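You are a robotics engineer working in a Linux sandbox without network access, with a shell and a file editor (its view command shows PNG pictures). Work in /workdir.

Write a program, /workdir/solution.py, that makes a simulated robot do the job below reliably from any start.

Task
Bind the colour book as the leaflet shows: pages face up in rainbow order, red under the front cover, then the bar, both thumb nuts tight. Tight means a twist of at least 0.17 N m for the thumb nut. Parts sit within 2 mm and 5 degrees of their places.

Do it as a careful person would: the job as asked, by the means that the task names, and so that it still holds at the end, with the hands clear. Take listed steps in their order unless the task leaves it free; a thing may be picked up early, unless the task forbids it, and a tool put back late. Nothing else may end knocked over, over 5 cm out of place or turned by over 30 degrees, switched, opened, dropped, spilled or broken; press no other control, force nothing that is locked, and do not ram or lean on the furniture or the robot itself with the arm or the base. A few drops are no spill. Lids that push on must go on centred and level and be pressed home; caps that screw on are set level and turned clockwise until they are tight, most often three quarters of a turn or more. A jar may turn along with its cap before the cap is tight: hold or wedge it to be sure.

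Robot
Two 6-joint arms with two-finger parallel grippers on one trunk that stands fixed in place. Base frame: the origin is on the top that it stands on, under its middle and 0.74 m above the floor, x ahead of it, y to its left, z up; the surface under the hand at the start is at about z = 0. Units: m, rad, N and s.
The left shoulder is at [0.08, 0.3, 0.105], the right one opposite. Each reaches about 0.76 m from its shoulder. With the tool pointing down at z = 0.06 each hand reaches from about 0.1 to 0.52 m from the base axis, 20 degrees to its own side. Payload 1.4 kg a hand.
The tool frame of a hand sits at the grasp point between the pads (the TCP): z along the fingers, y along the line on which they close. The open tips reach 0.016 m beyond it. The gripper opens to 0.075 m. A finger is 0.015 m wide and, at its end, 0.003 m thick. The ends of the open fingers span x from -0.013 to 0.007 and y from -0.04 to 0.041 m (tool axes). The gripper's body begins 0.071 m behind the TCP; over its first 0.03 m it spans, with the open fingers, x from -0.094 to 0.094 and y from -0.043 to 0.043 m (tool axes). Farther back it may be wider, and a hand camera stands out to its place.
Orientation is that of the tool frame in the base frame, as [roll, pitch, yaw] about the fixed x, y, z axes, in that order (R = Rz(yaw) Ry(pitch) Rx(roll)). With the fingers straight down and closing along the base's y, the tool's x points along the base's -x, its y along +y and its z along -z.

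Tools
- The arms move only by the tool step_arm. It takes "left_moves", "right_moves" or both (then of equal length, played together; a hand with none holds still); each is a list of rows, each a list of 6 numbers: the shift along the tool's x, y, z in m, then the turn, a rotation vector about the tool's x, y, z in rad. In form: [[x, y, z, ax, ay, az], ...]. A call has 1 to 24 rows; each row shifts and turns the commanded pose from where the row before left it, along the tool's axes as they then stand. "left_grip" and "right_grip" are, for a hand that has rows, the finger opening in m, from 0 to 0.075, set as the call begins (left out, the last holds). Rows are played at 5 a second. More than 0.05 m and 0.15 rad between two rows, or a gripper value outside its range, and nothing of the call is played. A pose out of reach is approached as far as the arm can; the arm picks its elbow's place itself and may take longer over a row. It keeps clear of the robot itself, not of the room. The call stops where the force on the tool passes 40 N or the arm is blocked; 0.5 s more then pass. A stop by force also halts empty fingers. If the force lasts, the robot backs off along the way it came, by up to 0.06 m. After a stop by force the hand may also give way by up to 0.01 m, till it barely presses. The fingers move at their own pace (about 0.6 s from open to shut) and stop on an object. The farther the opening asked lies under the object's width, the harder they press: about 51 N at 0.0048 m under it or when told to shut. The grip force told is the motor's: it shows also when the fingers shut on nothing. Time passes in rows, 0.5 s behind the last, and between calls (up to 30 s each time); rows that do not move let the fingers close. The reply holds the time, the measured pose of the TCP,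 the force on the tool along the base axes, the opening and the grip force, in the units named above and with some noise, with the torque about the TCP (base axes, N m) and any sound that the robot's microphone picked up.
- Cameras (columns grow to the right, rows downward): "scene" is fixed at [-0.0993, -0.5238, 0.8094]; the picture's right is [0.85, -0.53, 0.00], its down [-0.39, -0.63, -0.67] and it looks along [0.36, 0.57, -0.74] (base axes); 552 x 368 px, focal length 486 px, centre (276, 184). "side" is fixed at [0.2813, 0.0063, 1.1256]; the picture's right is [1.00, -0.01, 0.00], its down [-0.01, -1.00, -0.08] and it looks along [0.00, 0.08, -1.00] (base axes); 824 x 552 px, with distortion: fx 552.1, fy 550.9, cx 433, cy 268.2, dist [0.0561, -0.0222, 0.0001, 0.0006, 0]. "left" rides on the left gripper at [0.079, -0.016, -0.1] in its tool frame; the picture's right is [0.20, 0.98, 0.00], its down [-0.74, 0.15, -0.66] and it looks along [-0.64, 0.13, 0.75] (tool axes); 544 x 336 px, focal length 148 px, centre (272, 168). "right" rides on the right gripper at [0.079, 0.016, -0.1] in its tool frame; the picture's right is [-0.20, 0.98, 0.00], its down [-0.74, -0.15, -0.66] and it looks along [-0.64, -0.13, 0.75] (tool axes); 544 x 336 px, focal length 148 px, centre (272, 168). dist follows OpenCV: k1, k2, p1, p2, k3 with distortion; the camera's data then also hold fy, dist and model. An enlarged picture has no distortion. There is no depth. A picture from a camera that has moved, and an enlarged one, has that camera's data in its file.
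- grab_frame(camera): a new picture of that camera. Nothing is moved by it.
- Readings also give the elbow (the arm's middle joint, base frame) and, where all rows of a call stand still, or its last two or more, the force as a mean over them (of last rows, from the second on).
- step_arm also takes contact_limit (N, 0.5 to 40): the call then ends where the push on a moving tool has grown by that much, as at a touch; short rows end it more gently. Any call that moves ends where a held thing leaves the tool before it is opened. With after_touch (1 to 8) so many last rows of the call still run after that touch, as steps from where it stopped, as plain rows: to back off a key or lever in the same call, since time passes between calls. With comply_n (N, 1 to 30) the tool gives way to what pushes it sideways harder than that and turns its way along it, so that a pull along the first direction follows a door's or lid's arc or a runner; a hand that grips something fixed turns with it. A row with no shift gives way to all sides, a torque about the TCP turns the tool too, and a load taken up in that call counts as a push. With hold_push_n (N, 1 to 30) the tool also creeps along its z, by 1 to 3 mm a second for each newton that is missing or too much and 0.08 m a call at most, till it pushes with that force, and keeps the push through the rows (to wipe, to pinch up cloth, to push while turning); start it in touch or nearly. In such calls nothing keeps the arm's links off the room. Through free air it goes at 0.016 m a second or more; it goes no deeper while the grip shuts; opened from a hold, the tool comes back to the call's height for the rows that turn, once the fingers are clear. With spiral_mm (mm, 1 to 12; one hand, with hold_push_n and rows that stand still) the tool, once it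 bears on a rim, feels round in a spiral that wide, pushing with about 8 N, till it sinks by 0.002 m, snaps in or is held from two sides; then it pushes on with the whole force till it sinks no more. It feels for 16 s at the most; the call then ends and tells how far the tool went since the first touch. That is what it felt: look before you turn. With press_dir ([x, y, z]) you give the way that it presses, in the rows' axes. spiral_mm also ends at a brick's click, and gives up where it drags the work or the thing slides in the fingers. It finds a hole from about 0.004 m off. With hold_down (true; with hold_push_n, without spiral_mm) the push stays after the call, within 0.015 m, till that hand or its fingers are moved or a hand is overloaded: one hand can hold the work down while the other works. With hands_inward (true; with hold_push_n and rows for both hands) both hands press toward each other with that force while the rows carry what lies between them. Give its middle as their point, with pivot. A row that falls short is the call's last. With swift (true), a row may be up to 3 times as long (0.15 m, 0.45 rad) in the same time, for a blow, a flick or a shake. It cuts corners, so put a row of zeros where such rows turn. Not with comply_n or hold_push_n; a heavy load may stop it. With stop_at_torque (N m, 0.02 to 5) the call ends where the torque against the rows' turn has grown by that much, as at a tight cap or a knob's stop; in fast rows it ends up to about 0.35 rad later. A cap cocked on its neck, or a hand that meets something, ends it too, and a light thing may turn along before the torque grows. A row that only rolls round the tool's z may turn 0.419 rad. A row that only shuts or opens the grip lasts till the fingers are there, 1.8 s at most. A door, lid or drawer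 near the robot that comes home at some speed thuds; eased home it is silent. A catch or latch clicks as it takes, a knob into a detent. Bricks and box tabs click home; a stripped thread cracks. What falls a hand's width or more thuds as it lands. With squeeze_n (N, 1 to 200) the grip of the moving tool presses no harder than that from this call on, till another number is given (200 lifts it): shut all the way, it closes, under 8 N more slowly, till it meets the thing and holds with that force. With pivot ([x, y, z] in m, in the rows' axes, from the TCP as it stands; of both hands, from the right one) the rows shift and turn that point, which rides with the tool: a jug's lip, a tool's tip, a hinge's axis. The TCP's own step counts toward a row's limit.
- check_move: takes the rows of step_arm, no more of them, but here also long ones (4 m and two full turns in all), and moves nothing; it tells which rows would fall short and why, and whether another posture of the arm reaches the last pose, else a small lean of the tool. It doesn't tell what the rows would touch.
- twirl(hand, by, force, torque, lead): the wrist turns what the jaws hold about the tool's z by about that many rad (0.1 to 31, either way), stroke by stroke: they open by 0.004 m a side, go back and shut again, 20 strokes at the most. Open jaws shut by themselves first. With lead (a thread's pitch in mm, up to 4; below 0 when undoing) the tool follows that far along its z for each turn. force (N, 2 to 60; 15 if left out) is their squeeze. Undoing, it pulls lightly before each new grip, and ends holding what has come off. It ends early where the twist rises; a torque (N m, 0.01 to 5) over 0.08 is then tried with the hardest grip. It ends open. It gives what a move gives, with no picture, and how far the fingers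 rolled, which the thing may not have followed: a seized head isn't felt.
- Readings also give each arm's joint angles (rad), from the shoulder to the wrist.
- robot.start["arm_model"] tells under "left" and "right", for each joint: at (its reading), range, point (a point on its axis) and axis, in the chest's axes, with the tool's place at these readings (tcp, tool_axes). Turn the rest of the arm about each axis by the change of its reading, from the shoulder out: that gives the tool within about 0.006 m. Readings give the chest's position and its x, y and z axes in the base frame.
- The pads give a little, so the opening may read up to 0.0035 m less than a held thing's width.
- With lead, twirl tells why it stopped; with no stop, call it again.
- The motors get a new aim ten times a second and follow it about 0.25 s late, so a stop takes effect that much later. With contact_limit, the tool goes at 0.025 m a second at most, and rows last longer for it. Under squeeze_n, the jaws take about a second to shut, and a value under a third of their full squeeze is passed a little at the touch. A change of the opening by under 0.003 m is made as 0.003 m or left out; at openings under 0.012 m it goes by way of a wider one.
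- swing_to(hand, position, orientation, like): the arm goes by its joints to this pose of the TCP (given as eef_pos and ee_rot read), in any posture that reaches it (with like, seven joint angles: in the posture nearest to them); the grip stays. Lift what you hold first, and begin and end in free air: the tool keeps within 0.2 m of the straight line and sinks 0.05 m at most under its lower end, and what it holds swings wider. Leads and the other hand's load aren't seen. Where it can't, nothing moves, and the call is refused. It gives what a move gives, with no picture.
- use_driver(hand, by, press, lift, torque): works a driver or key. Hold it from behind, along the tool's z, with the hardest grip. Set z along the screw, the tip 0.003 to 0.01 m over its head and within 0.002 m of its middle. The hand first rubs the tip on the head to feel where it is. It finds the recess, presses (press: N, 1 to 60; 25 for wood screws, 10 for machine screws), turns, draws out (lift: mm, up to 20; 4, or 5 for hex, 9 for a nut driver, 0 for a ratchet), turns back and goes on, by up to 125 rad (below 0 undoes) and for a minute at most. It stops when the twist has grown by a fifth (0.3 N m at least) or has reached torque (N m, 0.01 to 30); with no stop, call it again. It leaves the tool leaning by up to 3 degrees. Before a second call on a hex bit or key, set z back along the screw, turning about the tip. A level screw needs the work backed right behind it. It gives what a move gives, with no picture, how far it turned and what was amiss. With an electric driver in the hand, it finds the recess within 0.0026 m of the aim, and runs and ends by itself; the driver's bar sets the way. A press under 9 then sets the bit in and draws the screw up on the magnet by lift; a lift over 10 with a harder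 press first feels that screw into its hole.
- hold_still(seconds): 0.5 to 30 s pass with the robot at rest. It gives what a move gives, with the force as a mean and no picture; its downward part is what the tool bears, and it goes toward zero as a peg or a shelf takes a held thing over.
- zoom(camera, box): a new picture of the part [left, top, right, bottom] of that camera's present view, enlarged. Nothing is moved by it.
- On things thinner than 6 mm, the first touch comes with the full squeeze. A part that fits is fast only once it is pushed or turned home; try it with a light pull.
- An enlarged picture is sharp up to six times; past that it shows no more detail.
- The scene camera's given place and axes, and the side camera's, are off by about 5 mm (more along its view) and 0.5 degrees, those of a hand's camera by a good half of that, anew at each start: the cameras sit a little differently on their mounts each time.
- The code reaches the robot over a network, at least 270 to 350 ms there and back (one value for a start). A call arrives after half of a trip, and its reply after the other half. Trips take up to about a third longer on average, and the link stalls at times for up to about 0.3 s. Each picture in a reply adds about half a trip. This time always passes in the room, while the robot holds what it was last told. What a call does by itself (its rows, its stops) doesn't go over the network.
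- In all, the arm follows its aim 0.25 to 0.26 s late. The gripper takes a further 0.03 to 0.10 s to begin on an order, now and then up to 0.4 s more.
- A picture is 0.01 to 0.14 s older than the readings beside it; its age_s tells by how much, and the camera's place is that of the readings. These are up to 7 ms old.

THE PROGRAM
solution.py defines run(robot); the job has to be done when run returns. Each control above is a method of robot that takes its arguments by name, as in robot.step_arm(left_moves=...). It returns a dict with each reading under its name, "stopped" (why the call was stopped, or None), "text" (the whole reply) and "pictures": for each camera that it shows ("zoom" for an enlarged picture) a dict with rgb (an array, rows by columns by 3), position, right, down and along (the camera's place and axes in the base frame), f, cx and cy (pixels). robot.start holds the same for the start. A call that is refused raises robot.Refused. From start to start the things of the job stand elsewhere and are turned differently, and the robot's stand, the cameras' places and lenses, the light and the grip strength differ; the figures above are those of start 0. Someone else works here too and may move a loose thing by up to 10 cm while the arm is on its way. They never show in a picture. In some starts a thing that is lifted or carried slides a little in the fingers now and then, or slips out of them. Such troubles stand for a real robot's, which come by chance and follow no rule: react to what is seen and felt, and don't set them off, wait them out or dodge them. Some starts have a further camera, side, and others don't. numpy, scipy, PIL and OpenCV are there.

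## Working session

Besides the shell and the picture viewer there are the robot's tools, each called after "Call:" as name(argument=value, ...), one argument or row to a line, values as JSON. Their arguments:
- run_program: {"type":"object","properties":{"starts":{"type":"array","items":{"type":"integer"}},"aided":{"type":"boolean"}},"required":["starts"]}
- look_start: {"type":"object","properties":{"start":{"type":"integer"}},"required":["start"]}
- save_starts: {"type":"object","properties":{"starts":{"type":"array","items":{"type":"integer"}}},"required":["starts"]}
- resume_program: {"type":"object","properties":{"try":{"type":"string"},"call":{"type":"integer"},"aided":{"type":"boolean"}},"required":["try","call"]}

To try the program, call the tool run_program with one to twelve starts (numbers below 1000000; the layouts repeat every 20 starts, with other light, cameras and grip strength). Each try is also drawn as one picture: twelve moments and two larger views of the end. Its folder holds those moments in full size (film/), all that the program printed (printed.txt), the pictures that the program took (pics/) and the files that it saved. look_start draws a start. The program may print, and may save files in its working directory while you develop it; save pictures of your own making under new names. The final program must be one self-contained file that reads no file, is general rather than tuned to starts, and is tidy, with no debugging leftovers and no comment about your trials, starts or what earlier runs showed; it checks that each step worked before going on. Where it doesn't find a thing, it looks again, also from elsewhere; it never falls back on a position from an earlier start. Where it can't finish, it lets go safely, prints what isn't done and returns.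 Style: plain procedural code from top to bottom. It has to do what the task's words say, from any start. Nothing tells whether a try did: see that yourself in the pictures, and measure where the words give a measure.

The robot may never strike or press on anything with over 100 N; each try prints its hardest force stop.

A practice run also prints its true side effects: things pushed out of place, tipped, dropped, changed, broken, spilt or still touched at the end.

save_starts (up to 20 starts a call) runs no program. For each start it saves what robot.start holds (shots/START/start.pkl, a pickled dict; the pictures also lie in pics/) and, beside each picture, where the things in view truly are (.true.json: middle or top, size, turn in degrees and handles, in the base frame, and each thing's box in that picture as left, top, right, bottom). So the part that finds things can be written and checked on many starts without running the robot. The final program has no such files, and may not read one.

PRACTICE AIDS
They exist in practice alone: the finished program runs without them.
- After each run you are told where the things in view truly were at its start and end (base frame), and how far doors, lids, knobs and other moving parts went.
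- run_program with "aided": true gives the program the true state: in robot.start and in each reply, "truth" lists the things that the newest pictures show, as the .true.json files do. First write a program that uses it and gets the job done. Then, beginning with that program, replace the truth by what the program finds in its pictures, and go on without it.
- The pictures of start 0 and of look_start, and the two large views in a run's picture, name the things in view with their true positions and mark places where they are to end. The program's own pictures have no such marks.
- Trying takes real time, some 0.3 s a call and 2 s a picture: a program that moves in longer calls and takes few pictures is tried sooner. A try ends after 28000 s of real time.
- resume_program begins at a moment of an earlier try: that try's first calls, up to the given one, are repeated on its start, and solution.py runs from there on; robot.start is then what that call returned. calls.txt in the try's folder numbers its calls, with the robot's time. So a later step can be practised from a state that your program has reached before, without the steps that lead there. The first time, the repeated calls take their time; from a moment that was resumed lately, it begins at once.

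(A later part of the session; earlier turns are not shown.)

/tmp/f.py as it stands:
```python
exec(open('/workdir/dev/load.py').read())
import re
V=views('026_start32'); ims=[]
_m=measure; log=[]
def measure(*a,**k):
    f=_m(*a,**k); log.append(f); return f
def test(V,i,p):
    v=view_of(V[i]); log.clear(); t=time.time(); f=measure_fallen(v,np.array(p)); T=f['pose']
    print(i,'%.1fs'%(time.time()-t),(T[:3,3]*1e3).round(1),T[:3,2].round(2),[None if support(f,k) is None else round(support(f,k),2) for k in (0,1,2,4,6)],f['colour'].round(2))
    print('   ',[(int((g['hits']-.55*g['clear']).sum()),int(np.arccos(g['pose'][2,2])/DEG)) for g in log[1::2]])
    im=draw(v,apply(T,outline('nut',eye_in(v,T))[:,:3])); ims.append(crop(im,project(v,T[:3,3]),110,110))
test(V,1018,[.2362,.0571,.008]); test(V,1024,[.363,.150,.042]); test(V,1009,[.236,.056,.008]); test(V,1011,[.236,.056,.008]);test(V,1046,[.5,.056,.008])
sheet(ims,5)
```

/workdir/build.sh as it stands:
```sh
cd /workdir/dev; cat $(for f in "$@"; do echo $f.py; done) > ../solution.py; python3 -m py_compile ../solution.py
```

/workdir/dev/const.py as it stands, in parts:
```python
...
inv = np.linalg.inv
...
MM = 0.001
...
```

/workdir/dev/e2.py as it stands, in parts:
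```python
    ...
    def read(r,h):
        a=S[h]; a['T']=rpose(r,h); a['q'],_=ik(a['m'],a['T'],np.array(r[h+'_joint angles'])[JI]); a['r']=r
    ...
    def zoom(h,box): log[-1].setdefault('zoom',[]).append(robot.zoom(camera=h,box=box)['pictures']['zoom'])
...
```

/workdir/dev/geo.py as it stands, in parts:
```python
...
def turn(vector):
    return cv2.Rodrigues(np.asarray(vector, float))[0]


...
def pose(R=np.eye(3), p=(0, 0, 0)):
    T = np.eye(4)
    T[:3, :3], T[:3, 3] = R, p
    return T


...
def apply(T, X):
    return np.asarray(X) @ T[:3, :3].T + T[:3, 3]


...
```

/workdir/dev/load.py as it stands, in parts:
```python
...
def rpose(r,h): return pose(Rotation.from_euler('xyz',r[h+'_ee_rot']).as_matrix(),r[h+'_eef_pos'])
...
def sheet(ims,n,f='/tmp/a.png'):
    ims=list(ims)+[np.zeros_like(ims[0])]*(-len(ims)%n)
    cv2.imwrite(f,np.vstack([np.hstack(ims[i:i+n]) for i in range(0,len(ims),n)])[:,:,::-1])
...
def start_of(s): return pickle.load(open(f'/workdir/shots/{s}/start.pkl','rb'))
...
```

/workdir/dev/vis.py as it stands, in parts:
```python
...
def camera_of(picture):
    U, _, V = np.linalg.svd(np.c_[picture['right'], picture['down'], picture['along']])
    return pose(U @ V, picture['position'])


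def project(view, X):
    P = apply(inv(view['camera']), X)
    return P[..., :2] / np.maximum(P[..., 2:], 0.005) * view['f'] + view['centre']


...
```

```bash
cd /workdir && grep -h "OVER\|TEXT\|STOP" runs/034*/trace.txt | cut -c13-150; ls runs/034*/ runs/034*/film
```

```text
OVER free 0.12 -0.0005170405272890283
OVER wedge 0.4448749394363303 [ 61.5 -18.8 -76.6]
OVER wedge low 0.00666021237600321 [ 1.3 -0.2  3.9]
OVER 0 raw -0.013 lag -1.9 [-1.3  1.5  0.7] G52 w23.8 z57.1 hand 29.7 nut -56.0 bar -108.0 rel 52.0
OVER 1 raw 0.157 lag -18.9 [-3.9  3.7  1.9] G52 w23.8 z56.7 hand 25.5 nut -60.0 bar -109.0 rel 49.0
OVER 2 raw 0.153 lag -16.6 [-7.8  5.3  1. ] G52 w23.8 z56.5 hand 20.8 nut -65.0 bar -109.0 rel 44.0
OVER 3 raw 0.153 lag -20.5 [-7.   4.5  1. ] G51 w23.8 z56.4 hand 16.4 nut -69.0 bar -109.0 rel 40.0
OVER 4 raw 0.160 lag -23.8 [-7.2  6.4  0. ] G52 w23.8 z56.7 hand 12.0 nut -73.0 bar -109.0 rel 36.0
OVER 5 raw 0.157 lag -20.6 [-4.   4.3  2.8] G52 w23.8 z56.3 hand 7.2 nut -78.0 bar -110.0 rel 32.0
OVER 6 raw 0.167 lag -22.0 [-5.1  5.2  1.9] G52 w23.8 z56.5 hand 2.7 nut -82.0 bar -110.0 rel 28.0
OVER 7 raw 0.170 lag -25.2 [-5.   4.2  1.9] G52 w23.8 z56.4 hand -1.7 nut -87.0 bar -110.0 rel 23.0
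OVER 8 raw 0.187 lag -22.7 [-6.1  4.3  2.1] G52 w23.8 z56.6 hand -6.4 nut -91.0 bar -110.0 rel 19.0
OVER 9 raw 0.173 lag -23.4 [-4.8  4.   1.7] G52 w23.8 z56.3 hand -11.0 nut -96.0 bar -110.0 rel 14.0
OVER 10 raw 0.163 lag -21.2 [-2.5  2.9  2.5] G52 w23.8 z56.5 hand -15.7 nut -101.0 bar -111.0 rel 10.0
OVER 11 raw 0.193 lag -24.4 [-5.5  5.4 -2.3] G52 w23.8 z56.9 hand -20.0 nut -105.0 bar -111.0 rel 6.0
OVER 12 raw 0.197 lag -25.0 [-6.7  6.4  0. ] G52 w23.8 z56.3 hand -24.6 nut -109.0 bar -111.0 rel 2.0
OVER 13 raw 0.180 lag -22.4 [0.1 0.8 3.3] G52 w23.8 z56.8 hand -29.3 nut -114.0 bar -111.0 rel -3.0
OVER 14 raw 0.197 lag -22.1 [-2.6  2.7 -0.1] G52 w23.8 z56.9 hand -33.9 nut -118.0 bar -111.0 rel -7.0
OVER 15 raw 0.203 lag -21.9 [-7.4  6.8  0.2] G52 w23.8 z56.3 hand -38.5 nut -123.0 bar -112.0 rel -11.0
OVER 0 raw -0.013 lag -2.1 [ 1.1 -0.7  2. ] G51 w22.7 z57.8 hand 29.6 nut -122.0 bar -111.0 rel -11.0
OVER 1 raw 0.200 lag -26.6 [-6.3  4.5  1.2] G52 w22.7 z57.0 hand 26.1 nut -126.0 bar -112.0 rel -14.0
OVER 2 raw 0.207 lag -26.8 [-5.2  5.   1.3] G53 w22.7 z57.0 hand 21.5 nut -130.0 bar -113.0 rel -17.0
OVER 3 raw 0.210 lag -28.2 [-6.7  5.2  1.4] G52 w22.7 z56.9 hand 17.0 nut -135.0 bar -113.0 rel -22.0
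OVER 4 raw 0.197 lag -28.7 [-2.4  2.3  2.5] G52 w22.7 z57.2 hand 12.5 nut -139.0 bar -113.0 rel -26.0
OVER 5 raw 0.213 lag -26.6 [-4.5  3.1  1.7] G52 w22.7 z57.0 hand 7.8 nut -144.0 bar -113.0 rel -31.0
OVER 6 raw 0.253 lag -29.0 [-6.8  6.   1. ] G52 w22.4 z56.7 hand 3.3 nut -149.0 bar -114.0 rel -35.0
OVER 7 raw 0.267 lag -25.7 [-7.4  6.4  0.4] G52 w22.4 z56.8 hand -1.4 nut -154.0 bar -114.0 rel -40.0
OVER 8 raw 0.257 lag -24.3 [-6.   6.6  0.5] G52 w22.4 z56.8 hand -6.0 nut -158.0 bar -115.0 rel -43.0
OVER 9 raw 0.237 lag -25.8 [-4.4  5.9  2.1] G52 w22.7 z56.8 hand -10.5 nut -163.0 bar -115.0 rel -48.0
OVER 10 raw 0.220 lag -24.5 [-5.4  6.1  0.2] G52 w22.4 z56.9 hand -15.2 nut -167.0 bar -116.0 rel -51.0
OVER 11 raw 0.257 lag -27.4 [ 8.5 -4.5  3.1] G52 w22.4 z56.8 hand -19.6 nut -172.0 bar -116.0 rel -56.0
OVER 12 raw 0.263 lag -26.8 [ 0.6  2.1 -0.5] G52 w22.4 z56.5 hand -24.2 nut -177.0 bar -116.0 rel -61.0
OVER 13 raw 0.243 lag -23.1 [-1.5  3.1 -1.1] G52 w22.4 z56.2 hand -29.0 nut 179.0 bar -116.0 rel 295.0
OVER 14 raw 0.250 lag -26.1 [-4.4  7.1  1. ] G52 w22.4 z57.1 hand -33.4 nut 174.0 bar -118.0 rel 292.0
OVER 15 raw 0.263 lag -27.2 [ 6.1 -2.8  5.2] G52 w22.4 z57.9 hand -37.9 nut 170.0 bar -118.0 rel 288.0
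OVER 0 raw -0.027 lag -1.1 [-2.9  2.9 -0.3] G53 w23.8 z58.0 hand -60.0 nut 170.0 bar -117.0 rel 287.0
OVER 1 raw 0.247 lag -24.7 [ 8.6 -8.1  4.3] G52 w23.8 z57.1 hand -63.8 nut 167.0 bar -118.0 rel 285.0
OVER 2 raw 0.243 lag -25.1 [ 7.1 -7.1  2.1] G52 w23.5 z57.1 hand -68.3 nut 165.0 bar -119.0 rel 284.0
OVER 3 raw 0.230 lag -20.1 [ 7.6 -7.2  4.8] G52 w23.5 z56.7 hand -73.1 nut 163.0 bar -119.0 rel 282.0
OVER 4 raw 0.167 lag -20.1 [ 8.2 -5.9  3.8] G52 w23.0 z56.8 hand -77.7 nut 163.0 bar -119.0 rel 282.0
OVER 5 raw 0.137 lag -13.6 [ 9.  -7.4  4.5] G52 w22.4 z56.9 hand -82.7 nut 163.0 bar -119.0 rel 282.0
OVER 6 raw 0.247 lag -22.4 [ 8.4 -6.6  4.2] G52 w22.1 z56.9 hand -86.8 nut 161.0 bar -119.0 rel 280.0
OVER 7 raw 0.287 lag -24.1 [ 8.8 -7.2  4.4] G52 w22.1 z56.9 hand -91.3 nut 157.0 bar -120.0 rel 277.0
OVER 8 raw 0.260 lag -24.4 [ 7.2 -5.4  1.8] G52 w22.1 z57.3 hand -95.9 nut 153.0 bar -121.0 rel 274.0
OVER 9 raw 0.280 lag -22.4 [ 8.2 -7.8  4.5] G52 w22.1 z57.1 hand -100.5 nut 148.0 bar -121.0 rel 269.0
OVER 10 raw 0.293 lag -23.5 [ 8.5 -7.1  4.3] G52 w22.1 z57.2 hand -105.0 nut 144.0 bar -122.0 rel 266.0
OVER 11 raw 0.270 lag -25.9 [ 8.5 -7.4  4.6] G52 w22.1 z57.4 hand -109.5 nut 139.0 bar -122.0 rel 261.0
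OVER 12 raw 0.300 lag -31.2 [ 8.  -7.4  3.9] G52 w22.1 z57.3 hand -113.9 nut 135.0 bar -123.0 rel 258.0
OVER 13 raw 0.367 lag -26.6 [ 7.4 -6.8  3.6] G53 w22.1 z57.5 hand -118.7 nut 130.0 bar -123.0 rel 253.0
OVER 14 raw 0.353 lag -26.1 [ 8.1 -7.6  5. ] G52 w22.1 z57.3 hand -123.3 nut 126.0 bar -124.0 rel 250.0
OVER 15 raw 0.367 lag -23.5 [ 8.4 -6.8  3.5] G52 w22.1 z57.4 hand -127.9 nut 121.0 bar -124.0 rel 245.0
OVER 0 raw 0.020 lag -0.5 [ 2.2 -2.2  3.7] G52 w23.8 z58.1 hand 29.9 nut 123.0 bar -122.0 rel 245.0
OVER 1 raw 0.303 lag -39.1 [-6.   5.   1.7] G52 w23.5 z57.0 hand 23.1 nut 121.0 bar -125.0 rel 246.0
OVER 2 raw 0.103 lag -18.0 [-4.3  4.   2.1] G52 w22.7 z56.8 hand 13.2 nut 121.0 bar -124.0 rel 245.0
OVER 3 raw 0.337 lag -37.1 [-7.   6.6  0.1] G51 w22.1 z57.2 hand 5.9 nut 119.0 bar -125.0 rel 244.0
OVER 4 raw 0.633 lag -77.6 [-4.8  4.7 -0.2] G52 w22.1 z57.3 hand -0.5 nut 114.0 bar -129.0 rel 243.0
OVER 5 raw 0.777 lag -98.1 [-7.3  2.8 -0.2] G52 w22.4 z59.1 hand -8.3 nut 108.0 bar -136.0 rel 244.0
OVER 6 raw 0.763 lag -100.1 [-0.2 -0.9  4.3] G52 w23.0 z58.8 hand -16.8 nut 106.0 bar -137.0 rel 243.0
OVER 7 raw 0.547 lag -66.2 [-5.3  1.7  1.3] G52 w23.8 z57.7 hand -27.4 nut 106.0 bar -137.0 rel 243.0
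OVER 8 raw 0.360 lag -45.1 [ 6.8 -6.3  6.5] G53 w23.5 z57.8 hand -37.3 nut 107.0 bar -137.0 rel 244.0
OVER 9 raw 0.347 lag -42.3 [ 4.  -3.7  4.1] G52 w22.1 z57.4 hand -45.7 nut 112.0 bar -132.0 rel 244.0
OVER 10 raw 0.763 lag -82.8 [ 10.5 -10.3   3.8] G52 w22.4 z57.1 hand -51.9 nut 110.0 bar -134.0 rel 244.0
OVER 11 raw 0.797 lag -84.0 [ 8.4 -8.   2.4] G52 w23.0 z56.6 hand -60.6 nut 106.0 bar -137.0 rel 243.0
OVER 12 raw 0.577 lag -59.8 [ 9.5 -9.2  3.6] G52 w23.8 z56.2 hand -70.6 nut 106.0 bar -138.0 rel 244.0
OVER 13 raw 0.473 lag -43.8 [  9.1 -10.5   4.1] G52 w23.8 z56.8 hand -80.1 nut 106.0 bar -138.0 rel 244.0
OVER 14 raw 0.193 lag -17.0 [ 8.9 -8.2  3.6] G52 w22.4 z56.4 hand -90.0 nut 111.0 bar -133.0 rel 244.0
OVER 15 raw 0.603 lag -57.1 [ 9.5 -9.1  3.5] G52 w22.4 z56.7 hand -96.0 nut 110.0 bar -134.0 rel 244.0
OVER 16 raw 0.660 lag -58.7 [ 7.4 -6.2  1.5] G52 w22.4 z58.3 hand -104.8 nut 106.0 bar -137.0 rel 243.0
OVER 17 raw 0.477 lag -40.0 [ 9.1 -8.   4. ] G52 w22.7 z59.5 hand -114.3 nut 105.0 bar -138.0 rel 243.0
STOP step_arm stopped in row 4 (left hand): the held thing left the tool; the commanded pose is now the measured one
runs/034_start45/:
calls.txt
film
film.png
pics
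printed.txt
solution.py
trace.txt
views1.pkl

runs/034_start45/film:
00_1483s.png
01_1483s.png
02_1562s.png
03_1562s.png
04_1645s.png
05_1645s.png
06_1733s.png
07_1733s.png
08_1825s.png
09_1825s.png
10_1889s.png
11_1889s.png
```

View /workdir/runs/034_start45/film.png

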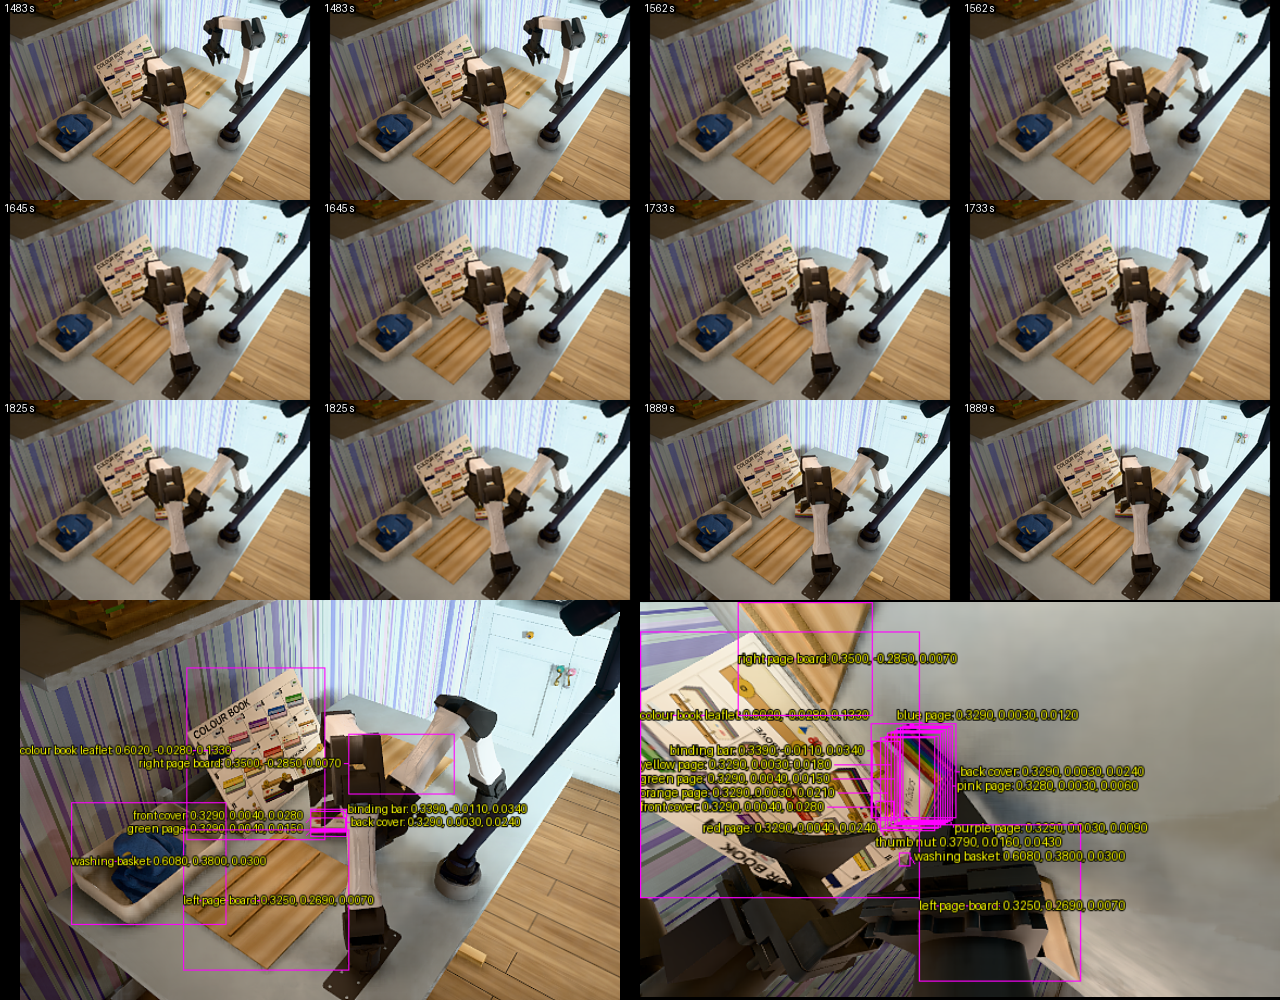

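```bash
cd /workdir && python3 - <<'EOF'
import pickle,glob,numpy as np
np.set_printoptions(precision=4,suppress=True)
s=pickle.load(open(sorted(glob.glob('shots/*/start.pkl'))[0],'rb'))
for k,v in s['arm_model']['left'].items(): print(k,np.array(v))
import json
for i in range(20):
    for f in glob.glob(f'shots/{i}/pics/*scene*.true.json'):
        t=json.load(open(f)); t=t if isinstance(t,list) else t.get('things',t)
        print(i,[(x['name'][:10],x['centre'][:2],x.get('yaw')) for x in t if x['name'] in('back cover','left page board','right page board','colour book leaflet')])
EOF
cat dev/load.py
```

```text
at [0.0113 0.4348 0.     1.3402 1.362  1.5486 0.018 ]
range [[-2.5831  3.0194]
 [-1.5359  2.0595]
 [ 0.      0.    ]
 [ 0.0349  3.0543]
 [-1.5359  1.5359]
 [ 0.0349  3.1067]
 [-2.0595  2.0595]]
point [[ 0.06    0.3    -0.0409]
 [ 0.08    0.2997  0.    ]
 [ 0.08    0.2997  0.    ]
 [ 0.1912  0.2985  0.2395]
 [ 0.4432  0.2956  0.2486]
 [ 0.4831  0.2952  0.1748]
 [ 0.4437  0.2949  0.1393]]
axis [[ 0.      0.     -1.    ]
 [ 0.0114  0.9999  0.    ]
 [ 0.      0.      0.    ]
 [ 0.0114  0.9999  0.    ]
 [ 0.0114  0.9999  0.    ]
 [ 0.9999 -0.0114  0.0048]
 [-0.0045  0.0222  0.9997]]
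slides [False False False False False False False]
tcp [0.4003 0.2917 0.0081]
tool_axes [[-1.     -0.0066 -0.0044]
 [-0.0065  0.9997 -0.0222]
 [ 0.0045 -0.0222 -0.9997]]
0 [('back cover', [0.335, 0.102], -90.0), ('left page ', [0.34, 0.366], -88.0), ('right page', [0.35, -0.185], -90.0), ('colour boo', [0.599, 0.067], -88.0)]
1 [('back cover', [0.35, 0.19], -90.0), ('left page ', [0.321, 0.471], -96.0), ('right page', [0.35, -0.085], -90.0), ('colour boo', [0.598, 0.099], -91.0)]
2 [('back cover', [0.338, -0.015], -84.0), ('right page', [0.35, -0.285], -90.0), ('left page ', [0.322, 0.269], -92.0)]
3 [('back cover', [0.337, 0.001], -90.0), ('right page', [0.35, -0.285], -90.0), ('left page ', [0.313, 0.264], -89.0)]
4 [('back cover', [0.342, -0.018], -88.0), ('right page', [0.35, -0.285], -90.0), ('left page ', [0.325, 0.271], -92.0)]
5 [('back cover', [0.347, -0.005], -90.0), ('right page', [0.35, -0.285], -90.0), ('left page ', [0.324, 0.265], -91.0)]
6 [('back cover', [0.35, -0.01], -90.0), ('right page', [0.35, -0.285], -90.0), ('left page ', [0.325, 0.268], -95.0)]
7 [('back cover', [0.335, 0.079], -85.0), ('left page ', [0.35, 0.365], -90.0), ('right page', [0.353, -0.19], -90.0)]
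8 [('back cover', [0.348, 0.075], -92.0), ('left page ', [0.356, 0.364], -91.0), ('right page', [0.35, -0.189], -90.0), ('colour boo', [0.601, 0.081], -91.0)]
9 [('back cover', [0.344, 0.106], -90.0), ('left page ', [0.35, 0.365], -90.0), ('right page', [0.35, -0.185], -90.0)]
10 [('back cover', [0.335, 0.079], -89.0), ('left page ', [0.327, 0.36], -83.0), ('right page', [0.35, -0.185], -90.0)]
11 [('back cover', [0.294, 0.207], -91.0), ('colour boo', [0.57, 0.199], -91.0), ('left page ', [0.298, 0.467], -89.0), ('right page', [0.3, -0.085], -90.0)]
12 [('back cover', [0.341, 0.099], -87.0), ('left page ', [0.346, 0.368], -89.0), ('right page', [0.35, -0.185], -90.0), ('colour boo', [0.611, 0.101], -91.0)]
13 [('back cover', [0.338, 0.097], -82.0), ('left page ', [0.303, 0.368], -93.0), ('right page', [0.35, -0.185], -90.0), ('colour boo', [0.6, 0.1], -87.0)]
14 [('back cover', [0.346, -0.002], -88.0), ('right page', [0.35, -0.285], -90.0), ('left page ', [0.325, 0.27], -93.0)]
15 [('back cover', [0.342, 0.103], -95.0), ('left page ', [0.35, 0.365], -90.0), ('right page', [0.362, -0.19], -90.0), ('colour boo', [0.607, 0.099], -88.0)]
16 [('back cover', [0.342, 0.086], -89.0), ('left page ', [0.345, 0.367], -94.0), ('right page', [0.35, -0.185], -90.0), ('colour boo', [0.61, 0.081], -88.0)]
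17 [('back cover', [0.292, 0.024], -86.0), ('right page', [0.3, -0.235], -90.0), ('left page ', [0.269, 0.316], -87.0)]
18 [('back cover', [0.336, 0.078], -94.0), ('left page ', [0.353, 0.368], -89.0), ('right page', [0.35, -0.185], -90.0)]
19 [('back cover', [0.344, -0.015], -92.0), ('right page', [0.35, -0.285], -90.0), ('left page ', [0.309, 0.261], -88.0)]
import pickle, json, glob, time
for _f in ('const','geo','vis','det','arm'): exec(open(f'/workdir/dev/{_f}.py').read())
np.set_printoptions(precision=3,suppress=True,linewidth=200)
def rpose(r,h): return pose(Rotation.from_euler('xyz',r[h+'_ee_rot']).as_matrix(),r[h+'_eef_pos'])
def draw(view,X,im=None,col=(0,255,255),k=1):
    if im is None: im=cv2.resize(view['rgb'],None,fx=k,fy=k,interpolation=cv2.INTER_CUBIC).clip(0,255).astype(np.uint8)
    for u in (project(view,X)+.5)*k-.5:
        if np.abs(u).max()<9000: cv2.circle(im,tuple(np.round(u).astype(int).tolist()),0 if k==1 else 1,col,-1)
    return im
def sheet(ims,n,f='/tmp/a.png'):
    ims=list(ims)+[np.zeros_like(ims[0])]*(-len(ims)%n)
    cv2.imwrite(f,np.vstack([np.hstack(ims[i:i+n]) for i in range(0,len(ims),n)])[:,:,::-1])
def things(s):
    th={}
    for f in glob.glob(f'/workdir/shots/{s}/pics/*.true.json'):
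        for t in json.load(open(f))['things']: th[(t['name'],tuple(t['centre']))]=t
    return list(th.values())
def start_of(s): return pickle.load(open(f'/workdir/shots/{s}/start.pkl','rb'))
def review(e,width=0.053):
    v=e['view']; p=dict(rgb=v['rgb'],f=v['f'],cx=v['centre'][0]+.5,cy=v['centre'][1]+.5)
    return make_view(p,v['camera'],v['tool'],e.get('width',width))
def crop(im,u,w,h):
    u=np.round(u).astype(int); im=np.pad(im,((h,h),(w,w),(0,0))); u=np.clip(u,0,[im.shape[1]-2*w,im.shape[0]-2*h])
    return im[u[1]:u[1]+2*h,u[0]:u[0]+2*w]
def views(run):
    out={}
    for name in glob.glob(f'/workdir/runs/{run}/views*.pkl'):
      with open(name,'rb') as f:
        while True:
            try: e=pickle.load(f)
            except EOFError: break
            out[e['id']]=e
    return out
def view_of(e):
    rgb=cv2.imdecode(e['jpg'],1).astype(np.float32)
    return dict(make_view(dict(rgb=rgb,f=e['f'],cx=e['centre'][0]+.5,cy=e['centre'][1]+.5),e['camera'],e['tool'],e['width']),q=e['q'],way=e['way'])
```

```bash
cd /workdir && cat dev/vis.py | head -120; python3 - <<'EOF'
exec(open('dev/load.py').read())
ims=[]
for s in range(20):
    try: st=start_of(s)
    except Exception: continue
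    p=st['pictures']['scene']
    for h in('left','right'):
        T=rpose(st,h); v=dict(camera=camera_of(p),f=p['f'],centre=np.array([p['cx'],p['cy']])-.5,rgb=p['rgb'].astype(np.float32))
        u=project(v,apply(T,[[-.02,0,-.11]]))[0]
        d=apply(inv(T),v['camera'][:3,3]); 
        if 50<u[0]<500 and 60<u[1]<310: print(s,h,u.round(),d.round(2))
EOF
```

```text
# ---------------------------------------------------------------- outlines
# A part's frame sits in the middle of its top face: x along it, y toward its holes, z up.
# An outline is an array of rows: a point, the edge's direction there, the number of the edge.

def line(a, b, number, step=3 * MM):
    a, b = np.array(a, float), np.array(b, float)
    n = max(2, int(norm(b - a) / step))
    t = (np.arange(n)[:, None] + 0.5) / n
    return np.c_[a + t * (b - a), np.tile((b - a) / norm(b - a), (n, 1)), np.full(n, number)]


def arc(centre, radius, number, n=14, middle=0.0, span=2 * np.pi):
    a = middle + span * ((np.arange(n) + 0.5) / n - 0.5)
    c, s, z = np.cos(a), np.sin(a), np.zeros(n)
    return np.c_[np.c_[c, s, z] * radius + centre, -s, c, z, z + number]


def kind_of(name):
    return name if name in SIZE else name.split()[-1]


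def symmetries(kind):
    """The turns that leave a part as it is."""
    n = {'bar': 2, 'nut': NUT_FLATS}.get(kind, 1)
    return [level([0, 0, 0], 2 * np.pi * i / n) for i in range(n)]


def holes(kind):
    if kind == 'nut':
        return np.zeros((1, 3))
    y = 0.0 if kind == 'bar' else HOLE_Y
    return np.array([[-HOLE_X, y, 0], [HOLE_X, y, 0]])


def nut_outline(eye):
    """The edges of a nut: 0 and 1 the near and far rim of its wheel, 2 its flanks, 4 its bore and 6 its boss."""
    _, width, height = SIZE['nut']
    from_top = eye[2] > -NUT_WHEEL / 2
    near, far = (0, -NUT_WHEEL) if from_top else (-NUT_WHEEL, 0)
    corners, down = arc([0, 0, near], width / 2, 0, NUT_FLATS, np.pi / 2)[:, :3], [0, 0, far - near]
    edges = [arc([0, 0, 0 if from_top else -height], BORE_RADIUS, 4, 12)]
    for a, b in zip(corners, np.roll(corners, -1, axis=0)):
        edges.append(line(a, b, 0, 1.8 * MM))
        if (eye - (a + b) / 2)[:2] @ (a + b)[:2] > 0.2 * norm(eye[:2]) * width:
            edges.append(line(a + down, b + down, 1, 1.8 * MM))
    across = np.cross([0, 0, 1], eye) / (norm(eye[:2]) + 1e-9) * 0.495 * width
    if norm(eye[:2]) > 0.5 * abs(eye[2]):
        edges += [line(across * side, across * side - [0, 0, NUT_WHEEL], 2, 2 * MM) for side in (-1, 1)]
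    if not from_top:
        edges += [arc([0, 0, -z], BOSS_RADIUS, 6, 9, np.arctan2(eye[1], eye[0]), 2.4) for z in (NUT_WHEEL, height)]
    return np.vstack(edges)


def outline(kind, eye):
    """The edges of a part as seen from a point in its frame."""
    if kind == 'nut':
        return nut_outline(eye)
    length, width, height = SIZE[kind]
    corners = np.array([[-1, -1], [1, -1], [1, 1], [-1, 1], [-1, -1]]) * [length / 2, width / 2]
    edges = []
    for i in range(4):
        a, b = corners[i], corners[i + 1]
        z = -height if (b - a)[1] * (eye[0] - a[0]) > (b - a)[0] * (eye[1] - a[1]) else 0
        edges.append(line([*a, z], [*b, z], i, (2 if i % 2 else 4) * MM))
    if kind != 'back cover':
        edges += [arc(centre, HOLE_RADIUS, 4 + i) for i, centre in enumerate(holes(kind))]
    return np.vstack(edges)


def post_outline(eye, length):
    """The edges of some length of the posts' tips, as seen from a point in the back cover's frame."""
    edges = []
    for i, foot in enumerate(holes('back cover')):
        tip = foot + [0, 0, POST_LENGTH]
        to_eye = eye - tip
        across = np.cross([0, 0, 1], to_eye) / norm(to_eye[:2]) * POST_RADIUS
        shoulder, away = tip - [0, 0, CHAMFER], np.arctan2(-to_eye[1], -to_eye[0])
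        edges.append(arc(tip, TIP_RADIUS, 10 + i, 20))
        steep = (POST_RADIUS - TIP_RADIUS) * to_eye[2] / (CHAMFER * norm(to_eye[:2]))
        hidden = np.arccos(min(1.0, steep))
        edges += [arc(shoulder, POST_RADIUS, 12 + i, 8 if hidden < 0.8 else 2, away + side * (hidden + np.pi / 2) / 2,
                      np.pi / 2 - hidden) for side in (-1, 1)]
        edges += [line(shoulder + across * side, tip + across * side - [0, 0, length], 14 + i, 0.9 * MM)
                  for side in (-1, 1) if length > 2 * CHAMFER]
    return np.vstack(edges)


def solid_of(kind, T):
    length, width, height = SIZE[kind]
    if kind == 'nut':
        rim = arc([0, 0, 0], width / 2, 0, 16)[:, :2]
    else:
        rim = [(x * length / 2, y * width / 2) for x in (-1, 1) for y in (-1, 1)]
    return apply(T, [[x, y, z] for x, y in rim for z in (0, -height)])


def finger_outline(width):
    corners = FINGER + [0, width / 2, 0]
    return [corners * [1, side, 1] for side in (-1, 1)]


# ---------------------------------------------------------------- pictures

def camera_of(picture):
    U, _, V = np.linalg.svd(np.c_[picture['right'], picture['down'], picture['along']])
    return pose(U @ V, picture['position'])


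def project(view, X):
    P = apply(inv(view['camera']), X)
    return P[..., :2] / np.maximum(P[..., 2:], 0.005) * view['f'] + view['centre']


def sample(image, uv):
    flat = uv.reshape(-1, uv.shape[-2], 2).astype(np.float32).clip(-9999, 9999)
    out = cv2.remap(image, flat, None, cv2.INTER_LINEAR)
    return out.reshape(uv.shape[:-1] + image.shape[2:])

0 right [484. 210.] [ 0.51 -0.22 -0.68]
1 left [310.  85.] [ 0.6  -0.74 -0.68]
2 left [158. 192.] [ 0.53  0.24 -0.73]
2 right [358.  62.] [ 0.54  0.85 -0.71]
3 left [147. 173.] [ 0.6   0.14 -0.77]
3 right [386.  62.] [ 0.6   0.76 -0.74]
4 left [144. 169.] [ 0.62  0.11 -0.77]
4 right [395.  61.] [ 0.64  0.72 -0.75]
5 left [128. 199.] [ 0.52  0.1  -0.83]
5 right [341.  60.] [ 0.54  0.71 -0.8 ]
6 left [191. 191.] [ 0.69  0.51 -0.92]
6 right [340.  88.] [ 0.71  1.12 -0.88]
7 left [266.  73.] [ 0.65 -0.9  -1.04]
7 right [427. 205.] [ 0.67 -0.27 -1.05]
8 left [214.  98.] [ 0.81 -0.82 -1.  ]
8 right [404. 187.] [ 0.81 -0.2  -1.  ]
9 left [193. 191.] [ 0.39  0.29 -0.83]
10 left [173. 156.] [ 0.23  0.62 -0.53]
11 left [266.  73.] [ 0.66 -0.71 -0.68]
12 left [261.  62.] [ 0.62 -0.84 -0.58]
13 left [173. 140.] [ 0.74  0.35 -0.56]
13 right [388.  66.] [ 0.76  0.95 -0.52]
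14 left [159. 198.] [ 0.5   0.18 -0.81]
14 right [363.  60.] [ 0.51  0.79 -0.78]
15 left [173. 164.] [ 0.61  0.3  -0.73]
16 right [490. 220.] [ 0.5  -0.16 -0.75]
17 left [141. 137.] [ 0.75  0.36 -0.53]
17 right [356.  61.] [ 0.76  0.95 -0.5 ]
18 left [178. 180.] [ 0.49  0.24 -0.83]
19 left [166. 198.] [ 0.45  0.3  -0.71]
19 right [324.  62.] [ 0.47  0.91 -0.68]
```

```bash
cd /workdir && cat > dev/e14.py <<'EOF'


def run(robot):
    import pickle
    out = []
    for R in (np.array([[0, 0, 1], [1, 0, 0], [0, 1, 0]]), np.array([[0, 0, 1], [0, 1, 0], [-1, 0, 0]])):
        r = robot.swing_to(hand='right', position=[0.42, -0.0, 0.3], orientation=Rotation.from_matrix(turn([0, 0, 0.8]) @ R).as_euler('xyz').tolist())
        for g in (0.0, 0.05):
            r = robot.step_arm(right_moves=[[0] * 6] * 5, right_grip=g)
            p = robot.zoom(camera='side', box=[310, 270, 610, 510])['pictures']['zoom']
            out.append((r['right_eef_pos'], r['right_ee_rot'], p))
    pickle.dump(out, open('hand.pkl', 'wb'))
EOF
sh build.sh const geo e14
```

```text
(no output)
```

Call:
run_program(
  starts=[0],
  aided=true,
)

```text
start 0: the program ran to its end; ended at 15 s after 10 calls; force stops 0; side effects: none; picture: runs/035_start0/film.png
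truly, at the start (base frame, m): back cover middle [0.335, 0.102, 0.024], turned -90.0 degrees; pink page middle [0.381, 0.325, 0.016], turned 2.0 degrees; purple page middle [0.39, -0.311, 0.016], turned 0.0 degrees; blue page middle [0.39, -0.059, 0.016], turned 0.0 degrees; green page middle [0.376, 0.493, 0.016], turned 2.0 degrees; yellow page middle [0.383, 0.241, 0.016], turned 2.0 degrees; orange page middle [0.39, -0.227, 0.016], turned 0.0 degrees; red page middle [0.378, 0.409, 0.016], turned 2.0 degrees; front cover middle [0.39, -0.143, 0.016], turned 0.0 degrees; binding bar middle [0.256, 0.313, 0.01], turned -88.0 degrees; thumb nut middle [0.249, -0.084, 0.012], turned 60.0 degrees; thumb nut middle [0.265, -0.145, 0.012], turned 180.0 degrees; left page board middle [0.34, 0.366, 0.007], turned -88.0 degrees; right page board middle [0.35, -0.185, 0.007], turned -90.0 degrees; colour book leaflet middle [0.599, 0.067, 0.133], turned -88.0 degrees; washing basket middle [0.608, 0.48, 0.03], turned -90.0 degrees
truly, at the end (base frame, m): back cover middle [0.335, 0.102, 0.024], turned -90.0 degrees; pink page middle [0.381, 0.325, 0.016], turned 2.0 degrees; purple page middle [0.39, -0.311, 0.016], turned 0.0 degrees; blue page middle [0.39, -0.059, 0.016], turned 0.0 degrees; green page middle [0.376, 0.493, 0.016], turned 2.0 degrees; yellow page middle [0.383, 0.241, 0.016], turned 2.0 degrees; orange page middle [0.39, -0.227, 0.016], turned 0.0 degrees; red page middle [0.378, 0.409, 0.016], turned 2.0 degrees; front cover middle [0.39, -0.143, 0.016], turned 0.0 degrees; binding bar middle [0.256, 0.313, 0.01], turned -88.0 degrees; thumb nut middle [0.249, -0.084, 0.012], turned 60.0 degrees; thumb nut middle [0.265, -0.145, 0.012], turned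 180.0 degrees; left page board middle [0.34, 0.366, 0.007], turned -88.0 degrees; colour book leaflet middle [0.599, 0.067, 0.133], turned -88.0 degrees; washing basket middle [0.608, 0.48, 0.03], turned -90.0 degrees; blue t-shirt middle [0.611, 0.489, 0.036], its own corners (two of the hem, then the upper outer ends) [[0.532, 0.485, 0.005], [0.604, 0.493, 0.005], [0.66, 0.391, 0.005], [0.556, 0.566, 0.005]], the middle of its top edge [0.695, 0.467, 0.009], 21% lying open
<frozen runpy>:88: UserWarning: Gimbal lock detected. Setting third angle to zero since it is not possible to uniquely determine all angles.
```

```bash
cd /workdir && python3 - <<'EOF'
exec(open('dev/load.py').read())
ims=[]
for i,(p,r,pic) in enumerate(pickle.load(open(glob.glob('runs/035*/hand.pkl')[0],'rb'))):
    T=pose(Rotation.from_euler('xyz',r).as_matrix(),p)
    v=dict(camera=camera_of(pic),f=pic['f'],centre=np.array([pic['cx'],pic['cy']])-.5)
    a,z=np.meshgrid(np.arange(-140,140,.7)*MM,np.arange(-300,40,.7)*MM)
    X=np.stack([a,0*a,z] if i<2 else [0*a-.03,a,z],-1)
    uv=project(v,apply(T,X)).astype(np.float32)
    im=cv2.remap((255*(pic['rgb']/255.)**.6).astype(np.uint8),uv,None,cv2.INTER_LINEAR)
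    for g in range(-140,141,20):
        for h in range(-300,41,20): cv2.circle(im,(int((g+140)/.7),int((h+300)/.7)),2 if g%100==0 and h%100==0 else 1,(255,0,0) if g==0 or h==0 else (0,255,0),-1)
    ims.append(im)
sheet(ims,4)
EOF
```

```text
(no output)
```

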